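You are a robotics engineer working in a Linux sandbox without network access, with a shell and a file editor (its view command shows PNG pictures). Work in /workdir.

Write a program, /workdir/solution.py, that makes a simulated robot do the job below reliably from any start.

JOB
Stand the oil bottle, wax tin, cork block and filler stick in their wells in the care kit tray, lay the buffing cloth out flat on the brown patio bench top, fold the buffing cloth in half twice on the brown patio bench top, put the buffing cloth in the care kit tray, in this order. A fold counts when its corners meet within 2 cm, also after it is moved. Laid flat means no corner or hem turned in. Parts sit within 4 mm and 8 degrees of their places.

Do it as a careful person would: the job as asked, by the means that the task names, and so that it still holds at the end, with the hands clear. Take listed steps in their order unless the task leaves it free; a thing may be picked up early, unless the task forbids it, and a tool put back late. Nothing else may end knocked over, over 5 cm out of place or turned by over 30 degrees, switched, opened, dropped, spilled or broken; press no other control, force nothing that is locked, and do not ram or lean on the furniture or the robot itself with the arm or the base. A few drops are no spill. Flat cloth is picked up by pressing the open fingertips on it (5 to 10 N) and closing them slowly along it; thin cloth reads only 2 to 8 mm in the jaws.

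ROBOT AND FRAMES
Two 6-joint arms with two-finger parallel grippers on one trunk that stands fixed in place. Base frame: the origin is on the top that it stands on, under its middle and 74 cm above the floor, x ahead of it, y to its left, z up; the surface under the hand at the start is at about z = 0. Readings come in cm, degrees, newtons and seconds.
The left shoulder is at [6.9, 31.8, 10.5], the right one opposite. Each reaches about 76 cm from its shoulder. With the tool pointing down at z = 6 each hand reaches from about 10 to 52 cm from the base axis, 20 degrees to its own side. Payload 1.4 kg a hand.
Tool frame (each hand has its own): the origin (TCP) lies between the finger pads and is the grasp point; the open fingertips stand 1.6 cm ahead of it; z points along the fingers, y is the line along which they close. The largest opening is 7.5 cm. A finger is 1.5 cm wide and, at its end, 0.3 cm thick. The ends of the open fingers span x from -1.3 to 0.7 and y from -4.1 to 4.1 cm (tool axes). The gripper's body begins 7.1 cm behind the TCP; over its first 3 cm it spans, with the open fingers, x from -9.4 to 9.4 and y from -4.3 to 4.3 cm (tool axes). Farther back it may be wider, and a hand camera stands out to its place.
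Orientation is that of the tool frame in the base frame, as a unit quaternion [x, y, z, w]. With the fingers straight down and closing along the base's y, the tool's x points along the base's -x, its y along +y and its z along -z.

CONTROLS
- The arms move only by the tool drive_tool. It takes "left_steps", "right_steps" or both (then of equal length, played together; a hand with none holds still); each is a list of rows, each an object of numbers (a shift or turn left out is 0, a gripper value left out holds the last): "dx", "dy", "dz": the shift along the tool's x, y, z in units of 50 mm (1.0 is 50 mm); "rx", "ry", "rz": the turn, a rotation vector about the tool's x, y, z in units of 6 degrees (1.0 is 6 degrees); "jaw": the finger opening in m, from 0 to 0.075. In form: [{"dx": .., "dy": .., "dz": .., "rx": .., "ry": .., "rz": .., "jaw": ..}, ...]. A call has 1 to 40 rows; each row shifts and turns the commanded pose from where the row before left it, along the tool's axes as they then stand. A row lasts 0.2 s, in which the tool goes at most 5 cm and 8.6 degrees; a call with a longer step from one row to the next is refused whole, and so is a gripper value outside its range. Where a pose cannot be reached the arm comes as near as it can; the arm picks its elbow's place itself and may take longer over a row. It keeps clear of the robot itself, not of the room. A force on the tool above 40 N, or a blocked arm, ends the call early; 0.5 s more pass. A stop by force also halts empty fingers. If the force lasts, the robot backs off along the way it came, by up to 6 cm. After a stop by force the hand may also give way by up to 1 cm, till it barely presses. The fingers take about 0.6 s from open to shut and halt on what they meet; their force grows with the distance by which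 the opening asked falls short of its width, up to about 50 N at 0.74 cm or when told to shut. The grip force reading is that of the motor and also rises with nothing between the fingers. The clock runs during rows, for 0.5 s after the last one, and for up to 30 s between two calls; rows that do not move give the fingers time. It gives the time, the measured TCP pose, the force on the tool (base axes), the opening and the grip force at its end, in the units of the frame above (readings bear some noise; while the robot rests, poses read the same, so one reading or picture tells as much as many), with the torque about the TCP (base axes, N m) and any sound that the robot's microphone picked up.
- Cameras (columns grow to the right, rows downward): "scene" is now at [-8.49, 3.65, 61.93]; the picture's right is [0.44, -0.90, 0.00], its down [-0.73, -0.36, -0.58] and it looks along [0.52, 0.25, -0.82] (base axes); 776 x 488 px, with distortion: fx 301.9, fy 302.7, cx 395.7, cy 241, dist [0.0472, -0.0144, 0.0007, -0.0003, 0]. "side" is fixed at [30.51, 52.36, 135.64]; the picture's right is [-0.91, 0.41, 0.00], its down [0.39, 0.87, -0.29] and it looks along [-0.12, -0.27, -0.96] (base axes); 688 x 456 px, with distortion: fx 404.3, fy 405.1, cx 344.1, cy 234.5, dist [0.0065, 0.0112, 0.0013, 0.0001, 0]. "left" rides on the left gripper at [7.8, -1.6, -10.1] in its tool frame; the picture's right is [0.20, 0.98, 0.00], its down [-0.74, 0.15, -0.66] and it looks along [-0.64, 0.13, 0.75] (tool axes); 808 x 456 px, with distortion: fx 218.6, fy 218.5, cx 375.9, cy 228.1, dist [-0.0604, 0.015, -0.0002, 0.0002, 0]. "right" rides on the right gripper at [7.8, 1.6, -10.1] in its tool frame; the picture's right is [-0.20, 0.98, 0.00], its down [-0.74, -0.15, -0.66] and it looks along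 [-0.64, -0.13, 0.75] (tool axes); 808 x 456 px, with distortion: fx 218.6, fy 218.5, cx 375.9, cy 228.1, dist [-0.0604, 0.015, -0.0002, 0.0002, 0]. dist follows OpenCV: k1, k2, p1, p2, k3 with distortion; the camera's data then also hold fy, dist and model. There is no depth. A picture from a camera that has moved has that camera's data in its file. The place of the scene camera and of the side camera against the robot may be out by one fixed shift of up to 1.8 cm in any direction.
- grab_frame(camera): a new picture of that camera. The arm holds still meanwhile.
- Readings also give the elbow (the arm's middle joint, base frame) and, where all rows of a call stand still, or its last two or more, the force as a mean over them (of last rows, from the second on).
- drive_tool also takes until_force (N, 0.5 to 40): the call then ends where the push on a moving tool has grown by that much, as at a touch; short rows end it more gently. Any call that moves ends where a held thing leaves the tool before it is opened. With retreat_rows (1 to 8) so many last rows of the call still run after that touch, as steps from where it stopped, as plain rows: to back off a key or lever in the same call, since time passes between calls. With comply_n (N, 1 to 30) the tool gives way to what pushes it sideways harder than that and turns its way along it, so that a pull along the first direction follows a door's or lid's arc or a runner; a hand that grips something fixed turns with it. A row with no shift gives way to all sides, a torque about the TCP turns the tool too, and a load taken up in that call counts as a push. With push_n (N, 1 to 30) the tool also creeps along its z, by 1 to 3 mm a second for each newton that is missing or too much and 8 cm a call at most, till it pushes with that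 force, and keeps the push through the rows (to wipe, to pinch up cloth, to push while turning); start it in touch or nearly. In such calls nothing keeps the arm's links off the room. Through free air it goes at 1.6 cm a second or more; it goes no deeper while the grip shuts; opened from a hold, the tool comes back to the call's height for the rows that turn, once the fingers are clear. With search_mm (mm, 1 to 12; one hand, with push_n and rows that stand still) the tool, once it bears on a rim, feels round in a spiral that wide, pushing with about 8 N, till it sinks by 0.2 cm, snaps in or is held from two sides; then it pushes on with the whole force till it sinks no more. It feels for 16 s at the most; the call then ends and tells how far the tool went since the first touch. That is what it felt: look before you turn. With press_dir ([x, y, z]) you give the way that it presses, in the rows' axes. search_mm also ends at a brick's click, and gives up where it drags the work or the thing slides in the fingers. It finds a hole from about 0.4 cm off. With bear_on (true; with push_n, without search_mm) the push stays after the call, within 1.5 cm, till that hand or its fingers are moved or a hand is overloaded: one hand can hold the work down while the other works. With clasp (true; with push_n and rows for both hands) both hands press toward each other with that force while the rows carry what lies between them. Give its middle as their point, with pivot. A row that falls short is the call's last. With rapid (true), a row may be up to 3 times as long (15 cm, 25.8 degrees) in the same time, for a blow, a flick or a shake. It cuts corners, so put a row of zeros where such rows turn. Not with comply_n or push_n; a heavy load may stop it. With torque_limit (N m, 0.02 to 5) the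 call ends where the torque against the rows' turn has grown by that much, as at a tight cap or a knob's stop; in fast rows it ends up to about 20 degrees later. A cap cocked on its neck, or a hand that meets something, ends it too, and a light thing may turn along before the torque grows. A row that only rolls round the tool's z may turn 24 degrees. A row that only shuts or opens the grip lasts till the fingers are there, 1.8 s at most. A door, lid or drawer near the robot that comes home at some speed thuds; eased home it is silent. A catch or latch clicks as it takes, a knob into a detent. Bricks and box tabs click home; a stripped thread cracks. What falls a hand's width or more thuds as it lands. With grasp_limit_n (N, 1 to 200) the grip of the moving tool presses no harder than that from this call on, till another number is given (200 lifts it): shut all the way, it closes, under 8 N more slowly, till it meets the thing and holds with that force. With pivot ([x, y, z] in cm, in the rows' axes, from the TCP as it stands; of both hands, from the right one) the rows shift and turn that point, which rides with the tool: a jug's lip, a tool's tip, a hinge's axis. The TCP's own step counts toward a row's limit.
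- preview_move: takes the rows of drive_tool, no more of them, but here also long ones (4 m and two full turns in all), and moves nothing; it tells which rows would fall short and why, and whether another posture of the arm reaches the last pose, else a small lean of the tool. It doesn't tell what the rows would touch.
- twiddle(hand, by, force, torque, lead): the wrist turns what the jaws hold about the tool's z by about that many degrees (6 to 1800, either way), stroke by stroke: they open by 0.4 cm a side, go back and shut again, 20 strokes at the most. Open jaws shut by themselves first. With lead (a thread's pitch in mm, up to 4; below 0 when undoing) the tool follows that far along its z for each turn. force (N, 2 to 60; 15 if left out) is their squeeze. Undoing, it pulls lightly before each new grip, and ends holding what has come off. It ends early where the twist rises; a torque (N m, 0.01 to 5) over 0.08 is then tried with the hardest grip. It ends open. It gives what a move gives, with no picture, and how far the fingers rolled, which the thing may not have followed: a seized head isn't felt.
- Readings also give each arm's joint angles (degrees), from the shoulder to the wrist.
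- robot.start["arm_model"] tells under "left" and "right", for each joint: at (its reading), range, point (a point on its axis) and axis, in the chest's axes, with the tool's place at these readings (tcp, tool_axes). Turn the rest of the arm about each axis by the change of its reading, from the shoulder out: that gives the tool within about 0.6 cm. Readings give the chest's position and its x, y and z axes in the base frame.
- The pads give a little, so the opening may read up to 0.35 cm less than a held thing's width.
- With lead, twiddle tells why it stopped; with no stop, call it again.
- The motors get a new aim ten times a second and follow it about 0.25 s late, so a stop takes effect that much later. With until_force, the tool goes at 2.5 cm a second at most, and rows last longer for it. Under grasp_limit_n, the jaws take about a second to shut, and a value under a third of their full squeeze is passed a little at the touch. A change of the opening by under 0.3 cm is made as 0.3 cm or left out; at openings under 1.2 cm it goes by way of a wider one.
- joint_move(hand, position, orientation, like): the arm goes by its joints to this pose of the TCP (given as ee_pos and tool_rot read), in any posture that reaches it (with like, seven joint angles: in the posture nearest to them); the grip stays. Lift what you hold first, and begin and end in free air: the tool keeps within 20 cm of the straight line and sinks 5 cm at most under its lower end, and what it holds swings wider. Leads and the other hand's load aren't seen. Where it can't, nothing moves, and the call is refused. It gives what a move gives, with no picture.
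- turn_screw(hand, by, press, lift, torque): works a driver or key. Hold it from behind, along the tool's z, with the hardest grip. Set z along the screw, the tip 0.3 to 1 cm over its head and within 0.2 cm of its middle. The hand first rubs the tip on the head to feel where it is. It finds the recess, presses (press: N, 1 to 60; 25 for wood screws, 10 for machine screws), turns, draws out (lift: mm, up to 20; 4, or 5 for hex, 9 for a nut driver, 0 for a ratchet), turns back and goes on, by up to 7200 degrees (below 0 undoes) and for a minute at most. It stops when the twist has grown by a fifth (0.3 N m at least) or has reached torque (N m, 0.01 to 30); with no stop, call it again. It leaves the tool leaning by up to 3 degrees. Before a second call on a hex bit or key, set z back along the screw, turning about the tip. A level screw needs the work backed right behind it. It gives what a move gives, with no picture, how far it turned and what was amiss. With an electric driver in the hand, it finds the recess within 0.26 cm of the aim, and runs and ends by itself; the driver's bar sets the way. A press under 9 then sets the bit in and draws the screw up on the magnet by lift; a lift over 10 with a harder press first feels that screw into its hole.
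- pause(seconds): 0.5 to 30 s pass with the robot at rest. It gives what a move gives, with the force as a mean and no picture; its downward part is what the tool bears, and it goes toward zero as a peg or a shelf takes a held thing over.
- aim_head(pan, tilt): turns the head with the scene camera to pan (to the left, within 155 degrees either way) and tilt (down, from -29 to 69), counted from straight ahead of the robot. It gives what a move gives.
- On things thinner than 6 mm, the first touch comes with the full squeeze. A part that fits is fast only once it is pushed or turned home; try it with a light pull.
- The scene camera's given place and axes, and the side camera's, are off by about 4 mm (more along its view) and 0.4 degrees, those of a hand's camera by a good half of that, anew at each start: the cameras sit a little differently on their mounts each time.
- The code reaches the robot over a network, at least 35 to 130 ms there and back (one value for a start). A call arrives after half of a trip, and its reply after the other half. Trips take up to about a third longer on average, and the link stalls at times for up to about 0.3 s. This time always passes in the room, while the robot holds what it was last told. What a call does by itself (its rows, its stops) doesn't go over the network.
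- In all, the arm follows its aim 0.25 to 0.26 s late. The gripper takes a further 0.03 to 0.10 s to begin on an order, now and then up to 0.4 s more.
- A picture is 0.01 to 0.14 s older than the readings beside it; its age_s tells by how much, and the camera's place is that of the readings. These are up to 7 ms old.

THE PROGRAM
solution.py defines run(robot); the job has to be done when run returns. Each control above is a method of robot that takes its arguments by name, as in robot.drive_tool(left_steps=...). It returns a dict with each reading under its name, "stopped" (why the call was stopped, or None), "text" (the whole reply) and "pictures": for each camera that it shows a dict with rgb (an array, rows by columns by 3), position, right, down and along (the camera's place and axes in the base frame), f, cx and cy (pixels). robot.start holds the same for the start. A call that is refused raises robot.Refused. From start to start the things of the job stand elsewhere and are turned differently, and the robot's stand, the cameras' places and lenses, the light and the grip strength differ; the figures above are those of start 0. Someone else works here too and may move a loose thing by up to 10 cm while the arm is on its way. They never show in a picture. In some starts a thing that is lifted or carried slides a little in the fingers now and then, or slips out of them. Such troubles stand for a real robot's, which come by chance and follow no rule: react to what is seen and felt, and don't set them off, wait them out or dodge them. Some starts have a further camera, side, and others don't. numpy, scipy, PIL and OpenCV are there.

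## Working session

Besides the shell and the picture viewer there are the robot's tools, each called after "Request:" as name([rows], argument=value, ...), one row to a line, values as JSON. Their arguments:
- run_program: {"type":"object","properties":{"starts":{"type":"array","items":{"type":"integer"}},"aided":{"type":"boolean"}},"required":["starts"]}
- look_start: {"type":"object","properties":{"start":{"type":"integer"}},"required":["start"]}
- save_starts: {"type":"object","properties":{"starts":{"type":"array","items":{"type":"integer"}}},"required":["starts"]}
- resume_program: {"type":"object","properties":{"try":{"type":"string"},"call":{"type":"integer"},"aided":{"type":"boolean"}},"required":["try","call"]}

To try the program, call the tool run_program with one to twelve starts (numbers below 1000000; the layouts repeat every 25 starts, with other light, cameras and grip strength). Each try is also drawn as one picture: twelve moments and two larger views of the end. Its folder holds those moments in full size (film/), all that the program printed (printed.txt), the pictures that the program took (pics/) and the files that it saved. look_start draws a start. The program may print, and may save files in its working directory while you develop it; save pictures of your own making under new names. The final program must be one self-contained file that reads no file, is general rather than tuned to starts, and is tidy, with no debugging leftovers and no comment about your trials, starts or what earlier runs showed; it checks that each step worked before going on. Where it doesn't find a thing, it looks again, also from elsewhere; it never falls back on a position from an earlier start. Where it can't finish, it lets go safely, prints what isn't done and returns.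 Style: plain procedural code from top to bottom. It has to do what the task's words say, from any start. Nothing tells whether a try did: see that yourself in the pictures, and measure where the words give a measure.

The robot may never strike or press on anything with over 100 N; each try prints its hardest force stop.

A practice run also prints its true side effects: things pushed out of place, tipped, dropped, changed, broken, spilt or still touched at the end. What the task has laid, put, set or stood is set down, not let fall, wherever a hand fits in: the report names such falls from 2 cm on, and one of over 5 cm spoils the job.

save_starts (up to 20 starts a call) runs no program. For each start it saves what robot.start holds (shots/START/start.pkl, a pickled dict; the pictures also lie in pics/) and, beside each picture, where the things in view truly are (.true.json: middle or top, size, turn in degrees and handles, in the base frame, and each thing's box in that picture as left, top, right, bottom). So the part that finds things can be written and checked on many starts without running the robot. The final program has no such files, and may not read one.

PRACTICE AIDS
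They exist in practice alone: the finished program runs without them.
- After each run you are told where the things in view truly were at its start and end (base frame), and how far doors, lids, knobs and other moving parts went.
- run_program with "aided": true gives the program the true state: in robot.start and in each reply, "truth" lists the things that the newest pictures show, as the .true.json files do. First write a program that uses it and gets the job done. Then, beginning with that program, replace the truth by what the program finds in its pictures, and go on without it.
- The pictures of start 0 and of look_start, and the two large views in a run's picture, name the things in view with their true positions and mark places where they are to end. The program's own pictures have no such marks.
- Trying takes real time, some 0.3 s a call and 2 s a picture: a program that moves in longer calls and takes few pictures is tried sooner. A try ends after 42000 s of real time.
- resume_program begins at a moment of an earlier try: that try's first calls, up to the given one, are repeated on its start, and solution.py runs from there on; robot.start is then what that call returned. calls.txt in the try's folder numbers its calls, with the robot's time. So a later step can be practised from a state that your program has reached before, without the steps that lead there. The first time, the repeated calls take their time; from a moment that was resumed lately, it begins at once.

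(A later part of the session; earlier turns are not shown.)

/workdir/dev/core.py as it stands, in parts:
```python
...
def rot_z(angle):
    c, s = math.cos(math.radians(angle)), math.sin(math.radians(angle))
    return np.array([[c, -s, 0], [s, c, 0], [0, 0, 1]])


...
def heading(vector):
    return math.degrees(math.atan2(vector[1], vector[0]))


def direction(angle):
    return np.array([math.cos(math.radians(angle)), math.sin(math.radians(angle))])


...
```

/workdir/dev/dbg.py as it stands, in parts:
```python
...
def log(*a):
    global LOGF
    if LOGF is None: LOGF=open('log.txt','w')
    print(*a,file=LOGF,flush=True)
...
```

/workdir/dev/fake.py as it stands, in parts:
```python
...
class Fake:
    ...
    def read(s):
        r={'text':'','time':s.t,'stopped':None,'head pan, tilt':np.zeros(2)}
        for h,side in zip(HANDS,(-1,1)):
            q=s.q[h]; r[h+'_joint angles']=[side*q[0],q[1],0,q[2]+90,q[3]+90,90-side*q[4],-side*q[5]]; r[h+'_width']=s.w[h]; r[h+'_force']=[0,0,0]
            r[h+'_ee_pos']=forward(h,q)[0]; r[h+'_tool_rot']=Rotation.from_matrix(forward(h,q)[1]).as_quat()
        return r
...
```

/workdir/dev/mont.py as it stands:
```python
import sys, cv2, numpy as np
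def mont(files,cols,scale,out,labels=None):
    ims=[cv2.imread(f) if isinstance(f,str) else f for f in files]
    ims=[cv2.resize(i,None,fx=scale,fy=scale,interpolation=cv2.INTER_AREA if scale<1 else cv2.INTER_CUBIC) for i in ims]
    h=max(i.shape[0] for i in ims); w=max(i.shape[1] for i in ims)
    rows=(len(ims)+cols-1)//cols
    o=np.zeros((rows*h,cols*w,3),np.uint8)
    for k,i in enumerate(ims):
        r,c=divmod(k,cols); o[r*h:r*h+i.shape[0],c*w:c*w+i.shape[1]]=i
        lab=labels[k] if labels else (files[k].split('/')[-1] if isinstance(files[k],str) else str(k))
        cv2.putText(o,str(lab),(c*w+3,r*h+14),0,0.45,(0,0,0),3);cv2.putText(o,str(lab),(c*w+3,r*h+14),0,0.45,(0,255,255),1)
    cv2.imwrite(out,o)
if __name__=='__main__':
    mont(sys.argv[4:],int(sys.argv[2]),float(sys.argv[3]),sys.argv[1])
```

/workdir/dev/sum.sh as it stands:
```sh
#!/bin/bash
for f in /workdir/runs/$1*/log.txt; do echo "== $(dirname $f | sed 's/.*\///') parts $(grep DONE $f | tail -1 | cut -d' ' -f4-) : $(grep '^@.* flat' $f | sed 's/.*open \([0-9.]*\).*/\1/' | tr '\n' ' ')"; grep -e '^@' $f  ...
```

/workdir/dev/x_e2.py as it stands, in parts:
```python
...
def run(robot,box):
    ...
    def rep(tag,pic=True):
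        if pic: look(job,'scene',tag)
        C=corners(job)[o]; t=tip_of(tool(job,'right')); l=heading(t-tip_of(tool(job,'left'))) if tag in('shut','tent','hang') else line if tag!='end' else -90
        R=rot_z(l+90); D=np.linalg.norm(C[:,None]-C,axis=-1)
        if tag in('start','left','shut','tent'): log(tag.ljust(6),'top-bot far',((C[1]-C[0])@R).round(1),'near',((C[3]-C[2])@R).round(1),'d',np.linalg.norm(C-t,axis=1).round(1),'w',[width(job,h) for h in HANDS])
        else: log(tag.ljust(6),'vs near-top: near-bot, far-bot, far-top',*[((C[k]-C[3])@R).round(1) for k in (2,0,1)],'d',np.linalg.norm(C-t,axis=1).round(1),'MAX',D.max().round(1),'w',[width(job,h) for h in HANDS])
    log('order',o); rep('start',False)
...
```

Request:
run_program(starts=[149,150,151,152,153,154,155,156,157,158,159,160], aided=true)

```text
start 149: the program ran to its end; ended at 232 s after 150 calls; force stops 0; side effects: none; picture: runs/145_start149/film.png
truly, at the start (base frame, cm): worktop oil bottle middle [54.7, 29.2, 5.2], turned -97.0 degrees; wax tin middle [45.8, -1.0, 1.9], turned -179.0 degrees; cork block middle [54.8, 21.9, 1.9], turned -2.0 degrees; filler stick middle [47.0, 41.5, 3.4], turned 55.0 degrees; buffing cloth middle [11.0, 64.0, 1.9], its own corners [[24.6, 66.7, 0.4], [12.7, 69.8, 0.1], [1.0, 72.3, 0.1], [6.3, 52.1, 0.1]], 24% lying open; brown patio bench top top [27.0, -15.0, 0.0], turned -90.0 degrees; care kit tray top [28.6, 17.0, 0.6], turned -90.0 degrees
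truly, at the end (base frame, cm): worktop oil bottle middle [44.6, 8.3, 5.8], turned -136.0 degrees; wax tin middle [44.7, 14.7, 2.5], turned 133.0 degrees; cork block middle [52.7, 14.6, 1.9], turned 2.0 degrees; filler stick middle [47.0, 41.5, 3.4], turned 55.0 degrees; buffing cloth middle [11.0, 64.0, 1.9], its own corners [[24.6, 66.7, 0.4], [12.7, 69.8, 0.1], [1.0, 72.3, 0.1], [6.3, 52.1, 0.1]], 24% lying open; brown patio bench top top [27.0, -15.0, 0.0], turned -90.0 degrees; care kit tray top [28.6, 17.0, 0.6], turned -90.0 degrees; care kit carton middle [4.5, -61.0, 5.5], turned 96.0 degrees

start 150: the program ran to its end; ended at 1108 s after 538 calls; force stops 0; side effects: none; picture: runs/145_start150/film.png
truly, at the start (base frame, cm): worktop oil bottle middle [53.2, 29.5, 5.2], turned -67.0 degrees; wax tin middle [45.4, -4.7, 1.9], turned -56.0 degrees; cork block middle [54.7, 11.2, 1.9], turned -75.0 degrees; filler stick middle [42.1, 34.7, 3.4], turned 131.0 degrees; buffing cloth middle [10.1, 65.9, 2.1], its own corners [[22.6, 69.8, 0.1], [10.0, 71.5, 0.1], [-2.6, 70.9, 0.1], [6.6, 54.9, 0.1]], 23% lying open; brown patio bench top top [27.0, -15.0, 0.0], turned -90.0 degrees; care kit tray top [28.6, 17.0, 0.6], turned -90.0 degrees
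truly, at the end (base frame, cm): worktop oil bottle middle [44.6, 8.2, 5.8], turned -99.0 degrees; wax tin middle [44.7, 14.8, 2.5], turned -68.0 degrees; cork block middle [44.8, 22.0, 2.5], turned 90.0 degrees; filler stick middle [44.6, 26.8, 4.0], turned 122.0 degrees; buffing cloth middle [37.4, -17.0, 0.5], its own corners [[53.1, -35.5, 0.4], [54.3, -0.4, 0.2], [20.6, -5.3, 0.1], [21.8, -29.0, 0.5]], 81% lying open; brown patio bench top top [27.0, -15.0, 0.0], turned -90.0 degrees; care kit tray top [28.5, 17.0, 0.6], turned -90.0 degrees; care kit carton middle [4.5, -61.0, 5.5], turned 96.0 degrees

start 151: the program ran to its end; ended at 1103 s after 541 calls; force stops 0; side effects: none; picture: runs/145_start151/film.png
truly, at the start (base frame, cm): worktop oil bottle middle [59.1, 11.1, 5.2], turned -168.0 degrees; wax tin middle [54.7, -4.2, 1.9], turned 46.0 degrees; cork block middle [46.4, 34.6, 1.9], turned -96.0 degrees; filler stick middle [58.2, 31.2, 3.4], turned 170.0 degrees; buffing cloth middle [6.2, 59.4, 2.0], its own corners [[18.7, 62.2, 0.4], [6.0, 64.0, 0.1], [-6.5, 63.4, 0.1], [1.7, 49.3, 0.1]], 21% lying open; brown patio bench top top [27.0, -15.0, 0.0], turned -90.0 degrees; care kit tray top [28.6, 17.0, 0.6], turned -90.0 degrees; care kit tray middle [32.5, 17.0, 1.8], turned 90.0 degrees
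truly, at the end (base frame, cm): worktop oil bottle middle [44.7, 8.1, 5.8], turned 167.0 degrees; wax tin middle [44.5, 14.7, 2.5], turned 82.0 degrees; cork block middle [44.6, 22.0, 2.5], turned -90.0 degrees; filler stick middle [44.6, 26.9, 4.0], turned 146.0 degrees; buffing cloth middle [32.5, -13.7, 0.3], its own corners [[23.3, -34.3, 0.6], [51.7, -27.1, 0.4], [46.0, 3.6, 3.3], [23.8, -1.6, 1.5]], 80% lying open; brown patio bench top top [27.0, -15.0, 0.0], turned -90.0 degrees; care kit tray top [28.5, 17.0, 0.6], turned -90.0 degrees; care kit carton middle [4.5, -61.0, 5.5], turned 96.0 degrees

start 152: the program ran to its end; ended at 1141 s after 602 calls; force stops 1, the hardest at 88 N; side effects: none; picture: runs/145_start152/film.png
truly, at the start (base frame, cm): worktop oil bottle middle [55.1, 28.2, 5.2], turned -165.0 degrees; wax tin middle [38.1, -0.2, 1.9], turned 90.0 degrees; cork block middle [55.9, 15.9, 1.9], turned -34.0 degrees; filler stick middle [47.9, 39.7, 3.4], turned 169.0 degrees; buffing cloth middle [3.6, 62.9, 2.3], its own corners [[15.2, 65.5, 0.2], [3.1, 68.2, 0.1], [-8.2, 65.7, -0.8], [-0.4, 55.2, 0.1]], 18% lying open; brown patio bench top top [27.0, -15.0, 0.0], turned -90.0 degrees; care kit tray top [28.6, 17.0, 0.6], turned -90.0 degrees
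truly, at the end (base frame, cm): worktop oil bottle middle [44.5, 8.3, 5.8], turned 147.0 degrees; wax tin middle [44.6, 14.6, 2.5], turned -138.0 degrees; cork block middle [44.7, 22.0, 2.5], turned -90.0 degrees; filler stick middle [44.6, 26.9, 4.0], turned 157.0 degrees; buffing cloth middle [35.8, -20.9, 0.7], its own corners [[49.3, -26.5, 1.0], [49.3, -25.5, 0.9], [26.2, -32.6, 0.1], [27.2, -32.8, 0.1]], 37% lying open; brown patio bench top top [27.0, -15.0, 0.0], turned -90.0 degrees; care kit tray top [28.5, 17.0, 0.6], turned -90.0 degrees; care kit carton middle [4.5, -61.0, 5.5], turned 96.0 degrees

start 153: the program ran to its end; ended at 1125 s after 545 calls; force stops 1, the hardest at 116 N; side effects: none; picture: runs/145_start153/film.png
truly, at the start (base frame, cm): worktop oil bottle middle [55.5, 34.7, 5.2], turned 19.0 degrees; wax tin middle [54.6, 17.0, 1.9], turned 84.0 degrees; cork block middle [43.9, -9.1, 1.9], turned 10.0 degrees; filler stick middle [51.9, 7.6, 3.4], turned 30.0 degrees; buffing cloth middle [12.0, 70.8, 2.0], its own corners [[25.5, 74.9, 0.3], [13.2, 75.7, 0.1], [1.7, 78.3, 0.1], [7.1, 63.5, 0.3]], 24% lying open; brown patio bench top top [27.0, -10.0, 0.0], turned -90.0 degrees; care kit tray top [28.6, 22.0, 0.6], turned -90.0 degrees; care kit tray middle [32.5, 22.0, 1.8], turned 90.0 degrees; care kit carton middle [4.5, -56.0, 5.5], turned 96.0 degrees
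truly, at the end (base frame, cm): worktop oil bottle middle [44.7, 13.1, 5.8], turned -27.0 degrees; wax tin middle [44.5, 19.8, 2.5], turned 84.0 degrees; cork block middle [44.6, 27.0, 2.5], turned 90.0 degrees; filler stick middle [44.7, 31.8, 4.0], turned 30.0 degrees; buffing cloth middle [37.1, -16.0, 0.5], its own corners [[22.7, 0.0, 0.7], [20.6, -33.7, 0.1], [54.5, -32.2, 0.1], [52.7, -0.6, 1.9]], 87% lying open; brown patio bench top top [27.0, -10.0, 0.0], turned -90.0 degrees; care kit tray top [28.5, 22.0, 0.6], turned -90.0 degrees; care kit carton middle [4.5, -56.0, 5.5], turned 96.0 degrees; care kit tray middle [32.5, 22.0, 1.8], turned 90.0 degrees; unit leg carton middle [-10.5, -90.0, 8.0], turned 82.0 degrees

start 154: the program ran to its end; ended at 1120 s after 567 calls; force stops 1, the hardest at 52 N; side effects: none; picture: runs/145_start154/film.png
truly, at the start (base frame, cm): worktop oil bottle middle [46.5, -9.8, 5.2], turned 160.0 degrees; wax tin middle [53.8, 25.9, 1.9], turned -67.0 degrees; cork block middle [53.7, 37.6, 1.9], turned -82.0 degrees; filler stick middle [37.2, 40.2, 3.4], turned 32.0 degrees; buffing cloth middle [5.6, 63.0, 1.8], its own corners [[18.3, 65.6, 0.3], [6.0, 67.8, 0.1], [-6.3, 68.9, 0.1], [0.5, 50.2, 0.1]], 23% lying open; brown patio bench top top [27.0, -15.0, 0.0], turned -90.0 degrees; care kit tray top [28.6, 17.0, 0.6], turned -90.0 degrees; care kit tray middle [32.5, 17.0, 1.8], turned 90.0 degrees
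truly, at the end (base frame, cm): worktop oil bottle middle [44.7, 8.1, 5.8], turned 161.0 degrees; wax tin middle [44.5, 14.8, 2.5], turned -115.0 degrees; cork block middle [44.8, 22.1, 2.5], turned -90.0 degrees; filler stick middle [44.6, 26.8, 4.0], turned 19.0 degrees; buffing cloth middle [34.2, -17.3, 0.2], its own corners [[25.2, -1.4, 0.5], [50.3, -0.2, 0.1], [50.6, -35.3, 0.1], [25.8, -34.1, 0.3]], 85% lying open; brown patio bench top top [27.0, -15.0, 0.0], turned -90.0 degrees; care kit tray top [28.5, 17.0, 0.6], turned -90.0 degrees; care kit carton middle [4.5, -61.0, 5.5], turned 96.0 degrees

start 155: the program ran to its end; ended at 1114 s after 568 calls; force stops 0; side effects: none; picture: runs/145_start155/film.png
truly, at the start (base frame, cm): worktop oil bottle middle [50.2, 34.7, 5.2], turned 119.0 degrees; wax tin middle [39.8, -10.5, 1.9], turned -20.0 degrees; cork block middle [54.2, 0.0, 1.9], turned 137.0 degrees; filler stick middle [59.3, 22.9, 3.4], turned 0.0 degrees; buffing cloth middle [9.4, 66.1, 2.1], its own corners [[22.5, 68.5, 0.4], [10.2, 70.7, 0.1], [-3.1, 69.0, 0.1], [5.3, 56.1, 0.1]], 20% lying open; brown patio bench top top [27.0, -15.0, 0.0], turned -90.0 degrees; care kit tray top [28.6, 17.0, 0.6], turned -90.0 degrees; care kit tray middle [32.5, 17.0, 1.8], turned 90.0 degrees
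truly, at the end (base frame, cm): worktop oil bottle middle [44.6, 8.1, 5.8], turned 49.0 degrees; wax tin middle [44.8, 14.6, 2.5], turned -19.0 degrees; cork block middle [44.6, 22.1, 2.5], turned -90.0 degrees; filler stick middle [44.8, 26.8, 4.0], turned -12.0 degrees; buffing cloth middle [38.4, -16.6, 0.2], its own corners [[23.2, 2.9, 0.6], [54.6, -5.3, 0.5], [54.0, -36.3, 0.4], [19.0, -31.9, 0.1]], 98% lying open; brown patio bench top top [27.0, -15.0, 0.0], turned -90.0 degrees; care kit tray top [28.6, 17.0, 0.6], turned -90.0 degrees; care kit carton middle [4.5, -61.0, 5.5], turned 96.0 degrees; care kit tray middle [32.5, 17.0, 1.8], turned 90.0 degrees

start 156: the program ran to its end; ended at 648 s after 346 calls; force stops 1, the hardest at 44 N; side effects: none; picture: runs/145_start156/film.png
truly, at the start (base frame, cm): worktop oil bottle middle [33.8, 31.9, 5.2], turned 75.0 degrees; wax tin middle [50.3, 11.6, 1.9], turned 68.0 degrees; cork block middle [42.0, -11.5, 1.9], turned 112.0 degrees; filler stick middle [48.8, 24.8, 3.4], turned 80.0 degrees; buffing cloth middle [7.4, 60.4, 2.1], its own corners [[20.1, 64.6, 0.2], [7.4, 65.3, 0.1], [-5.5, 65.3, 0.1], [2.8, 50.8, 0.1]], 21% lying open; brown patio bench top top [22.0, -20.0, 0.0], turned -90.0 degrees; care kit tray top [23.6, 12.0, 0.6], turned -90.0 degrees; care kit tray middle [27.5, 12.0, 1.8], turned 90.0 degrees
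truly, at the end (base frame, cm): worktop oil bottle middle [39.5, 3.2, 5.8], turned 30.0 degrees; wax tin middle [39.7, 9.7, 2.5], turned 45.0 degrees; cork block middle [39.6, 17.0, 2.5], turned -91.0 degrees; filler stick middle [39.6, 21.9, 4.0], turned 7.0 degrees; buffing cloth middle [37.1, -21.6, 0.2], its own corners [[54.2, -39.9, 0.3], [18.8, -38.3, 0.1], [19.7, -3.5, 0.1], [54.9, -5.0, 0.1]], 99% lying open; brown patio bench top top [22.0, -20.0, 0.0], turned -90.0 degrees; care kit tray top [23.5, 12.0, 0.6], turned -90.0 degrees

start 157: the program ran to its end; ended at 948 s after 474 calls; force stops 0; side effects: none; picture: runs/145_start157/film.png
truly, at the start (base frame, cm): worktop oil bottle middle [53.2, 27.9, 5.2], turned 9.0 degrees; wax tin middle [52.4, -5.6, 1.9], turned 126.0 degrees; cork block middle [53.3, 14.3, 1.9], turned -157.0 degrees; filler stick middle [44.9, 38.1, 3.4], turned -67.0 degrees; buffing cloth middle [13.4, 66.2, 1.8], its own corners [[26.0, 69.8, 0.3], [13.4, 71.7, 0.1], [-0.5, 70.2, 0.1], [9.1, 59.8, 0.4]], 25% lying open; brown patio bench top top [27.0, -15.0, 0.0], turned -90.0 degrees; care kit tray top [28.6, 17.0, 0.6], turned -90.0 degrees
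truly, at the end (base frame, cm): worktop oil bottle middle [44.6, 8.1, 5.8], turned -25.0 degrees; wax tin middle [44.6, 14.9, 2.5], turned 104.0 degrees; cork block middle [44.8, 22.0, 2.5], turned -90.0 degrees; filler stick middle [44.6, 26.9, 4.0], turned -78.0 degrees; buffing cloth middle [29.1, 17.9, 1.1], its own corners [[20.4, 10.7, 1.5], [21.1, 9.1, 0.7], [21.3, 8.3, 1.2], [21.5, 8.9, 1.5]], 26% lying open; brown patio bench top top [27.0, -15.0, 0.0], turned -90.0 degrees; care kit tray top [28.5, 17.0, 0.6], turned -90.0 degrees; care kit carton middle [4.5, -61.0, 5.5], turned 96.0 degrees

start 158: the program ran to its end; ended at 1146 s after 592 calls; force stops 2, the hardest at 44 N; side effects: none; picture: runs/145_start158/film.png
truly, at the start (base frame, cm): worktop oil bottle middle [42.6, 29.3, 5.2], turned 31.0 degrees; wax tin middle [42.1, -13.8, 1.9], turned 126.0 degrees; cork block middle [50.9, 5.6, 1.9], turned 99.0 degrees; filler stick middle [49.2, 17.9, 3.4], turned 178.0 degrees; buffing cloth middle [1.6, 58.6, 2.2], its own corners [[14.3, 62.4, 0.4], [2.4, 64.9, 0.1], [-9.1, 63.7, 0.1], [-3.6, 49.6, 0.1]], 21% lying open; brown patio bench top top [22.0, -20.0, 0.0], turned -90.0 degrees; care kit tray top [23.6, 12.0, 0.6], turned -90.0 degrees; care kit tray middle [27.5, 12.0, 1.8], turned 90.0 degrees
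truly, at the end (base frame, cm): worktop oil bottle middle [39.6, 3.2, 5.8], turned -60.0 degrees; wax tin middle [39.6, 9.8, 2.5], turned 126.0 degrees; cork block middle [39.7, 17.1, 2.5], turned 90.0 degrees; filler stick middle [39.6, 21.8, 4.0], turned -169.0 degrees; buffing cloth middle [36.2, -22.2, 0.7], its own corners [[34.6, -35.4, 0.4], [32.6, -35.8, 0.1], [50.9, -22.8, 0.1], [50.1, -22.8, 0.5]], 34% lying open; brown patio bench top top [22.0, -20.0, 0.0], turned -90.0 degrees; care kit tray top [23.5, 12.0, 0.6], turned -90.0 degrees; care kit carton middle [-0.5, -66.0, 5.5], turned 96.0 degrees

start 159: the program ran to its end; ended at 506 s after 281 calls; force stops 0; side effects: none; picture: runs/145_start159/film.png
truly, at the start (base frame, cm): worktop oil bottle middle [54.4, 25.4, 5.2], turned -25.0 degrees; wax tin middle [54.9, 18.1, 1.9], turned 95.0 degrees; cork block middle [43.8, -7.7, 1.9], turned 152.0 degrees; filler stick middle [58.6, 31.2, 3.4], turned -152.0 degrees; buffing cloth middle [13.7, 60.1, 1.9], its own corners [[26.6, 63.6, 0.1], [14.1, 66.2, 0.1], [3.9, 66.8, 0.1], [7.7, 51.4, 0.2]], 22% lying open; brown patio bench top top [27.0, -15.0, 0.0], turned -90.0 degrees; care kit tray top [28.6, 17.0, 0.6], turned -90.0 degrees; care kit tray middle [32.5, 17.0, 1.8], turned 90.0 degrees
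truly, at the end (base frame, cm): worktop oil bottle middle [44.7, 8.4, 5.8], turned -36.0 degrees; wax tin middle [23.8, -5.4, 1.9], turned -9.0 degrees; cork block middle [43.8, -7.7, 1.9], turned 152.0 degrees; filler stick middle [58.6, 31.2, 3.4], turned -152.0 degrees; buffing cloth middle [13.7, 60.1, 1.9], its own corners [[26.6, 63.6, 0.1], [14.1, 66.2, 0.1], [3.9, 66.8, 0.1], [7.7, 51.4, 0.2]], 22% lying open; brown patio bench top top [27.0, -15.0, 0.0], turned -90.0 degrees; care kit tray top [28.5, 17.0, 0.6], turned -90.0 degrees; care kit tray middle [32.5, 17.0, 1.8], turned 90.0 degrees

start 160: the program ran to its end; ended at 1111 s after 628 calls; force stops 0; side effects: none; picture: runs/145_start160/film.png
truly, at the start (base frame, cm): worktop oil bottle middle [50.5, 35.7, 5.2], turned 106.0 degrees; wax tin middle [56.0, -1.6, 1.9], turned 92.0 degrees; cork block middle [55.9, 16.3, 1.9], turned -67.0 degrees; filler stick middle [42.9, -7.3, 3.4], turned -99.0 degrees; buffing cloth middle [4.4, 58.5, 1.7], its own corners [[16.8, 63.7, 0.2], [4.3, 64.1, 0.1], [-8.8, 61.3, 0.0], [1.4, 50.6, 0.1]], 25% lying open; brown patio bench top top [27.0, -15.0, 0.0], turned -90.0 degrees; care kit tray top [28.6, 17.0, 0.6], turned -90.0 degrees; care kit tray middle [32.5, 17.0, 1.8], turned 90.0 degrees
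truly, at the end (base frame, cm): worktop oil bottle middle [44.9, 8.5, 5.8], turned 49.0 degrees; wax tin middle [44.8, 15.0, 2.5], turned -28.0 degrees; cork block middle [44.7, 22.2, 2.5], turned -90.0 degrees; filler stick middle [44.6, 27.0, 4.0], turned -64.0 degrees; buffing cloth middle [34.5, -16.1, 0.3], its own corners [[21.5, 0.9, 0.2], [18.3, -33.6, 0.7], [52.5, -33.2, 0.2], [50.9, 2.1, 0.1]], 93% lying open; brown patio bench top top [27.0, -15.0, 0.0], turned -90.0 degrees; care kit tray top [28.7, 16.9, 0.6], turned -89.0 degrees; care kit carton middle [4.5, -61.0, 5.5], turned 96.0 degrees
```

```bash
cd /workdir; dev/sum.sh 145 | cut -c1-175
```

```text
== 145_start149 parts 194.0 126 : 
TROUBLE the fingers missed the cork block
     11 TROUBLE it is out of reach
Stopped: the cork block isn't in its well: it is out of reach. Not done: stand the cork block in its well; stand the filler stick in its well; lay out and fold the cloth; put 
== 145_start150 parts 279.6 178 : 0.23 0.29 0.39 0.98 0.96 0.29 0.35 0.54 0.32 0.6 0.83 0.78 0.22 0.42 0.81 
@5 tent call 286 t 526 open 0.77 pairs [26.1 28.6 34.9 35.5 43.5 45.5] w [0.27, 0.27]
@5 tent call 286 t 526 open 0.77 pairs [26.1 28.6 34.9 35.5 43.5 45.5] w [0.27, 0.27]
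@6 hang call 290 t 534 open 0.14 pairs [ 2.1  3.2 33.7 34.6 34.9 35.9] w [0.27, 0.27]
@7 fold call 295 t 550 open 0.51 cover 0.53 sides [17.9 35.8 18.  35.7] gaps [0.7 0.4 0.4 0.7] pairs [ 0.7  1.4 34.  34.7 35.4 36.1] w [3.97, 3.97]
@8 fold call 301 t 573 open 0.51 cover 0.52 sides [35.6 17.8 36.1 17.3] gaps [0.3 0.3 0.5 0.4] pairs [ 0.7  1.4 34.  34.7 35.4 36.1] w [0.0, 0.0]
@9 shut call 312 t 594 open 0.43 pairs [ 0.4  2.3 28.5 29.  30.9 31.3] w [0.97, 1.19]
@10 tent call 317 t 598 open 0.37 pairs [ 0.2  2.4 23.  23.1 25.4 25.5] w [0.38, 0.41]
@11 hang call 321 t 606 open 0.08 pairs [0.5 2.5 2.9 4.5 4.5 5. ] w [0.38, 0.41]
@12 fold call 326 t 623 open 0.29 cover 0.27 sides [18.  18.3 20.3 16.7] gaps [0.1 0.6 0.6 1.6] pairs [0.3 0.5 0.6 3.9 4.2 4.6] w [3.97, 4.0]
TROUBLE the fold has come out askew
      2 TROUBLE the cloth has slipped from the fingers
FAILED Traceback (most recent call last):
    if name=='flat' and job.reading['time']>LIMIT[0]: log(s); raise KeyError('time')
KeyError: 'time'
== 145_start151 parts 265.2 171 : 0.21 0.31 0.25 0.37 0.92 0.3 0.56 0.66 0.93 0.94 0.96 0.84 0.83 0.95 0.93 0.9 0.8 
      2 TROUBLE the cloth has slipped from the fingers
FAILED Traceback (most recent call last):
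    if name=='flat' and job.reading['time']>LIMIT[0]: log(s); raise KeyError('time')
KeyError: 'time'
== 145_start152 parts 332.0 211 : 0.18 0.24 0.53 0.88 0.94 0.97 0.26 0.27 0.56 0.72 0.9 0.99 0.92 0.97 0.37 
@6 tent call 342 t 602 open 0.75 pairs [26.5 26.9 34.8 35.4 43.3 44.9] w [0.23, 0.2]
@6 tent call 342 t 602 open 0.75 pairs [26.5 26.9 34.8 35.4 43.3 44.9] w [0.23, 0.2]
@7 hang call 346 t 610 open 0.12 pairs [ 0.7  1.4 34.3 34.8 35.5 36. ] w [0.23, 0.23]
@8 fold call 351 t 626 open 0.51 cover 0.52 sides [17.6 35.6 17.6 35.6] gaps [0.5 0.5 0.3 0. ] pairs [ 0.5  1.2 34.2 34.7 35.4 35.9] w [4.02, 4.02]
@9 fold call 357 t 648 open 0.51 cover 0.51 sides [35.7 17.8 35.8 17. ] gaps [0.3 0.3 0.4 0.8] pairs [ 0.6  1.3 34.3 34.8 35.6 36.1] w [0.0, 0.0]
@10 shut call 370 t 670 open 0.43 pairs [ 0.6  1.3 28.4 28.9 29.7 30.2] w [0.51, 0.94]
@11 tent call 375 t 674 open 0.36 pairs [ 0.5  2.5 21.6 22.  24.  24.4] w [0.43, 0.47]
@12 hang call 379 t 683 open 0.07 pairs [0.9 3.2 3.3 3.7 3.7 4.6] w [0.39, 0.47]
@13 fold call 384 t 699 open 0.26 cover 0.25 sides [16.3 17.4 18.9 19.1] gaps [0.5 0.4 0.8 1.8] pairs [1.2 1.3 1.4 2.4 2.7 3.7] w [4.02, 3.98]
TROUBLE the fold has come out askew
TROUBLE the cloth has slipped from the fingers
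TROUBLE stopped in row 3 (left hand): the force on the tool passed its limit at 88 N (the readings are from after the stop); the commanded pose is now the measured one
@22 tent call 564 t 1058 open 0.75 pairs [26.1 26.3 34.4 35.5 42.9 44.5] w [0.27, 0.23]
@23 hang call 568 t 1067 open 0.12 pairs [ 0.8  2.2 33.8 34.2 35.4 35.8] w [0.27, 0.23]
@24 fold call 573 t 1082 open 0.51 cover 0.52 sides [18.1 35.8 17.1 35.5] gaps [0.2 0.5 0.2 0.9] pairs [ 0.9  1.2 34.2 34.7 35.4 35.9] w [3.98, 4.02]
@25 fold call 579 t 1104 open 0.51 cover 0.51 sides [35.5 17.4 35.9 17.3] gaps [0.4 0.5 0.8 0.1] pairs [ 0.7  1.1 34.4 34.8 35.5 35.9] w [0.0, 0.0]
@26 shut call 594 t 1130 open 0.43 pairs [ 0.6  1.  28.5 28.7 29.4 29.5] w [0.43, 0.47]
@27 tent call 599 t 1133 open 0.37 pairs [ 0.9  1.1 22.7 22.9 23.7 23.9] w [0.43, 0.47]
TROUBLE the cloth isn't held by its middle
FAILED Traceback (most recent call last):
    if name=='flat' and job.reading['time']>LIMIT[0]: log(s); raise KeyError('time')
KeyError: 'time'
== 145_start153 parts 240.9 153 : 0.24 0.2 0.38 0.47 0.48 0.5 0.46 0.52 0.46 0.81 0.87 0.22 0.88 0.93 0.92 0.96 0.85 0.87 
TROUBLE the cloth has slipped from the fingers
TROUBLE stopped in row 3 (left hand): the force on the tool passed its limit at 116 N (the readings are from after the stop); the commanded pose is now the measured one
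FAILED Traceback (most recent call last):
    if name=='flat' and job.reading['time']>LIMIT[0]: log(s); raise KeyError('time')
KeyError: 'time'
== 145_start154 parts 231.4 154 : 0.23 0.4 0.72 0.97 0.98 0.94 0.26 0.61 0.74 0.87 0.83 0.83 0.88 0.97 0.94 0.94 0.85 
@6 tent call 292 t 521 open 0.75 pairs [25.7 26.1 33.7 35.4 42.4 43.9] w [0.22, 0.22]
@6 tent call 292 t 521 open 0.75 pairs [25.7 26.1 33.7 35.4 42.4 43.9] w [0.22, 0.22]
@7 hang call 296 t 529 open 0.14 pairs [ 1.2  2.4 32.7 32.7 35.1 35.1] w [0.22, 0.22]
@8 fold call 301 t 544 open 0.5 cover 0.52 sides [17.5 35.2 17.6 35.2] gaps [0.6 0.3 0.  1. ] pairs [ 0.5  1.6 33.8 34.2 34.6 35. ] w [4.0, 4.0]
@9 fold call 307 t 567 open 0.51 cover 0.51 sides [35.5 17.8 35.3 17. ] gaps [0.3 0.3 0.6 0.1] pairs [ 0.4  1.5 33.9 34.2 34.5 34.9] w [0.0, 0.0]
@10 shut call 319 t 590 open 0.43 pairs [ 0.3  1.5 28.6 28.8 29.2 29.5] w [0.37, 1.33]
@11 tent call 324 t 594 open 0.36 pairs [ 0.2  1.6 21.9 21.9 22.4 22.4] w [0.37, 0.47]
@12 hang call 328 t 603 open 0.08 pairs [0.2 2.6 4.3 4.3 4.8 4.8] w [0.37, 0.47]
@13 fold call 333 t 620 open 0.26 cover 0.26 sides [18.1 17.5 18.2 18.1] gaps [0.7 1.8 0.9 0.6] pairs [0.4 1.4 1.5 2.3 2.3 2.3] w [3.97, 3.94]
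TROUBLE the fold has come out askew
TROUBLE left hand out of reach, approached as far as the arm can: row 1 (row 1: the arm can't take that pose from this posture; short by 0.0 cm and 5.0 degrees)
TROUBLE stopped in row 3 (left hand): the force on the tool passed its limit at 52 N (the readings are from after the stop); the commanded pose is now the measured one
FAILED Traceback (most recent call last):
    if name=='flat' and job.reading['time']>LIMIT[0]: log(s); raise KeyError('time')
KeyError: 'time'
== 145_start155 parts 266.0 171 : 0.2 0.22 0.6 0.98 1.0 0.99 0.86 0.95 0.98 0.26 0.3 0.53 0.53 0.84 0.92 0.95 0.98 
@9 tent call 367 t 674 open 0.75 pairs [24.8 27.7 35.3 35.4 43.4 44.6] w [0.26, 0.29]
@9 tent call 367 t 674 open 0.75 pairs [24.8 27.7 35.3 35.4 43.4 44.6] w [0.26, 0.29]
@10 hang call 371 t 682 open 0.11 pairs [ 2.6  3.4 34.1 35.2 35.3 36.6] w [0.26, 0.29]
@11 fold call 376 t 697 open 0.5 cover 0.51 sides [17.3 35.6 17.  36.2] gaps [0.6 0.3 0.1 1. ] pairs [ 0.7  2.1 34.3 35.  35.7 36.4] w [3.95, 3.98]
@12 fold call 382 t 720 open 0.51 cover 0.50 sides [36.1 17.2 35.7 16.7] gaps [0.4 0.6 1.3 0.5] pairs [ 0.8  2.  34.4 35.2 35.8 36.5] w [0.0, 0.0]
@13 shut call 397 t 745 open 0.42 pairs [ 0.6  1.8 27.9 28.5 29.2 29.8] w [0.45, 0.72]
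@14 tent call 402 t 748 open 0.36 pairs [ 0.5  2.  21.9 22.4 23.5 24. ] w [0.43, 0.7]
@15 hang call 406 t 756 open 0.07 pairs [1.7 2.  2.3 2.7 3.6 3.9] w [0.42, 0.51]
@16 fold call 411 t 773 open 0.26 cover 0.26 sides [18.5 18.2 16.1 18.2] gaps [0.7 1.1 0.7 0.1] pairs [ 0.7  0.9  1.3 11.2 11.4 11.6] w [4.02, 4.02]
TROUBLE the fold has come out askew
TROUBLE stopped in row 22 (left hand): the held thing left the tool; the commanded pose is now the measured one
FAILED Traceback (most recent call last):
    if name=='flat' and job.reading['time']>LIMIT[0]: log(s); raise KeyError('time')
KeyError: 'time'
== 145_start156 parts 271.3 174 : 0.21 0.28 0.28 0.36 0.98 0.99 0.98 0.98 0.98 0.92 0.89 0.99 
TROUBLE the right hand can't reach [ 19.6 -25.2  30. ]
      4 TROUBLE the cloth is out of reach
TROUBLE stopped in row 4 (left hand): the force on the tool passed its limit at 44 N (the readings are from after the stop); the commanded pose is now the measured one
TROUBLE the left hand can't get down at [ 49.3 -18.8]
TROUBLE the cloth is out of reach
Stopped: the cloth is out of reach. Not done: lay out and fold the cloth; put the cloth in the tray.
== 145_start157 parts 334.1 202 : 0.25 0.2 0.32 0.45 0.29 0.48 0.87 0.97 
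@8 tent call 414 t 795 open 0.76 pairs [25.9 28.4 35.  35.1 44.1 44.5] w [0.21, 0.27]
TROUBLE stopped in row 8 (right hand): the held thing left the tool; the commanded pose is now the measured one
TROUBLE stopped in row 7 (left hand): the held thing left the tool; the commanded pose is now the measured one
TROUBLE the cloth has slipped from the fingers
@8 tent call 414 t 795 open 0.76 pairs [25.9 28.4 35.  35.1 44.1 44.5] w [0.21, 0.27]
@9 hang call 418 t 804 open 0.12 pairs [ 1.2  1.7 34.4 34.7 34.9 35.3] w [0.21, 0.27]
@10 fold call 423 t 820 open 0.51 cover 0.52 sides [17.8 35.5 17.6 35. ] gaps [0.6 0.3 0.2 0.4] pairs [ 0.3  0.6 34.9 34.9 35.4 35.4] w [4.02, 3.96]
@11 fold call 429 t 843 open 0.51 cover 0.51 sides [35.8 17.8 35.2 17.2] gaps [0.5 0.5 0.4 1.2] pairs [ 0.2  0.7 34.8 34.9 35.4 35.5] w [0.0, 0.0]
@12 shut call 440 t 864 open 0.42 pairs [ 0.2  0.7 28.7 28.7 29.3 29.3] w [0.42, 0.42]
@13 tent call 445 t 867 open 0.35 pairs [ 0.4  0.7 22.8 22.8 23.4 23.5] w [0.42, 0.39]
@14 hang call 449 t 876 open 0.08 pairs [1.7 1.9 2.1 2.3 2.3 3.1] w [0.42, 0.42]
@15 fold call 454 t 893 open 0.27 cover 0.26 sides [18.1 18.  18.2 17.3] gaps [0.6 0.7 0.7 0.3] pairs [0.9 1.1 1.3 1.4 1.9 2.5] w [3.99, 3.99]
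@16 stow call 461 t 915 open 0.27 cover 0.27 sides [17.3 18.8 18.3 17.2] gaps [0.1 1.  0.5 0.1] pairs [1.  1.1 1.1 1.3 2.1 2.4] w [3.99, 7.5]
@17 stow call 474 t 948 open 0.26 cover 0.26 sides [17.1 18.4 18.6 17. ] gaps [1.9 1.  0.6 0.7] pairs [0.7 0.9 1.  1.9 2.1 2.6] w [3.54, 7.5]
== 145_start158 parts 273.6 175 : 0.21 0.29 0.32 0.62 0.24 0.49 0.95 0.98 0.94 0.81 0.95 0.94 0.92 0.96 0.91 0.97 0.34 
@16 tent call 556 t 1063 open 0.75 pairs [26.3 26.6 34.9 35.5 44.  44. ] w [0.22, 0.22]
TROUBLE the cloth has slipped from the fingers
      2 TROUBLE stopped in row 3 (left hand): the force on the tool passed its limit at 44 N (the readings are from after the stop); the commanded pose is now the measured one
@16 tent call 556 t 1063 open 0.75 pairs [26.3 26.6 34.9 35.5 44.  44. ] w [0.22, 0.22]
@17 hang call 560 t 1071 open 0.1 pairs [ 0.8  1.7 34.8 35.1 35.2 35.4] w [0.22, 0.22]
@18 fold call 565 t 1086 open 0.51 cover 0.51 sides [17.9 34.9 17.4 35.2] gaps [0.4 0.5 0.  0.4] pairs [ 0.6  0.8 34.7 35.1 35.2 35.6] w [4.0, 4.03]
@19 fold call 571 t 1109 open 0.51 cover 0.51 sides [35.8 17.6 35.3 17.3] gaps [0.5 0.3 0.4 0.8] pairs [ 0.5  0.7 34.9 35.2 35.4 35.7] w [0.0, 0.0]
@20 shut call 582 t 1129 open 0.42 pairs [ 0.7  2.2 26.5 26.9 28.4 28.9] w [0.37, 0.44]
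@21 tent call 587 t 1132 open 0.35 pairs [ 0.8  2.1 20.5 20.9 22.4 22.8] w [0.33, 0.44]
TROUBLE the cloth isn't held by its middle
FAILED Traceback (most recent call last):
    if name=='flat' and job.reading['time']>LIMIT[0]: log(s); raise KeyError('time')
KeyError: 'time'
== 145_start159 parts 102.9 64 : 
TROUBLE stopped in row 6 (left hand): the held thing left the tool; the commanded pose is now the measured one
TROUBLE the wax tin isn't where it was
TROUBLE stopped in row 7 (left hand): the held thing left the tool; the commanded pose is now the measured one
Stopped: the wax tin isn't in its well: stopped in row 7 (left hand): the held thing left the tool; the commanded pose is now the measured one. Not done: stand the wax tin in 
== 145_start160 parts 573.9 371 : 0.25 0.3 0.32 0.45 0.34 0.33 0.29 0.49 0.69 0.93 
      2 TROUBLE the wax tin doesn't go into its well
TROUBLE left hand out of reach, approached as far as the arm can: row 1 (row 1: the arm can't take that pose from this posture; short by 0.0 cm and 6.0 degrees)
TROUBLE a hand didn't get to its place
TROUBLE the cloth has slipped from the fingers
FAILED Traceback (most recent call last):
    if name=='flat' and job.reading['time']>LIMIT[0]: log(s); raise KeyError('time')
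KeyError: 'time'
```

```bash
cd /workdir; ls dev | tr '\n' ' '
```

```text
__pycache__ build.py core.py data.py dbg.py e50.py e51.py e52.py e53.py e54.py ed.py fake.py kin0.py lg.sh lib0.py list.py m1.png m2.png mont.py queue.txt raw.py show.py showp.py src src_bak_144 sum.sh t1.py t10.py t11.pkl t11.py t12.py t13.py t14.py t15.py t16.py t17.py t18.py t19.py t2.pkl t2.py t20.py t21.py t22.py t23.py t24.py t25.py t26.py t27.py t28.py t29.py t3.py t30.py t31.py t32.py t33.py t34.py t35.py t36.py t37.py t4.py t40.py t41.py t5.py t50.py t51.py t52.py t6.py t60.pkl t60.py t61.py t62.pkl t62.py t63.py t64.py t65.py t66.py t67.py t68.py t69.py t7.py t70.py t71.py t72.py t73.py t74.py t75.py t76.py t77.py t78.py t79.py t8.py t80.py t81.py t82.py t83.py t84.py t85.py t86.py t9.py t90.py t91.py t92.py t93.py tray0.py truth.py v.sh vis0.py x_all.py x_dr.py x_e1.py x_e2.py x_e3.py x_f2.py x_fold2.py x_fold2_onehand.py x_p2.py x_pin.py x_st.py x_t1.py x_turn.py 
```

```bash
cd /workdir/dev; cat > t94.py <<'E'
import sys,glob,re
from dbg import *
for run in sys.argv[1:]:
  for f in sorted(glob.glob(f'/workdir/runs/{run}*/log.txt')):
    L=open(f).read().splitlines(); H=[(l,np.array(eval(L[i+1][5:])),i) for i,l in enumerate(L) if l.startswith('@')]
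    for k,(l,C,i) in enumerate(H):
        if ' shut ' not in l: continue
        C0=H[k-1][1]; X=direction(25); o=np.argsort(C0[:,:2]@X); o=[*sorted(o[2:],key=lambda k:C0[k,2]),*sorted(o[:2],key=lambda k:C0[k,2])]
        a=heading(C0[o[:2]].mean(0)-C0[o[2:]].mean(0)); print(f.split('/')[3],'order',o,'angle',round(a))
        for l2,C,i2 in H[k-1:k+4]:
            n=l2.split()[1]; C=C[o]
            if n=='flat': break
            if n in('shut','tent') or i2<i: R=rot_z(a); print('   ',n.ljust(5),'top-bot far',((C[1]-C[0])@R).round(1),'near',((C[3]-C[2])@R).round(1),l2[l2.index(' w '):],L[i2-1] if n=='tent' else '')
            else: print('   ',n.ljust(5),'vs near-top: near-bot, far-bot, far-top',*[(C[j]-C[3]).round(1) for j in (2,0,1)],'z',C[3,2],re.findall(r'sides.*?\].*?\]',l2))
E
python3 t94.py 145; python3 show.py 145 fold 6 1 2>&1 | tail -3
```

```text
Traceback (most recent call last):
  File "/workdir/dev/t94.py", line 5, in <module>
    L=open(f).read().splitlines(); H=[(l,np.array(eval(L[i+1][5:])),i) for i,l in enumerate(L) if l.startswith('@')]
                                                  ~~~~^^^^^^^^^^^^
  File "<string>", line 1
    D Traceback (most recent call last):
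      ^^^^^^^^^
SyntaxError: invalid syntax
```

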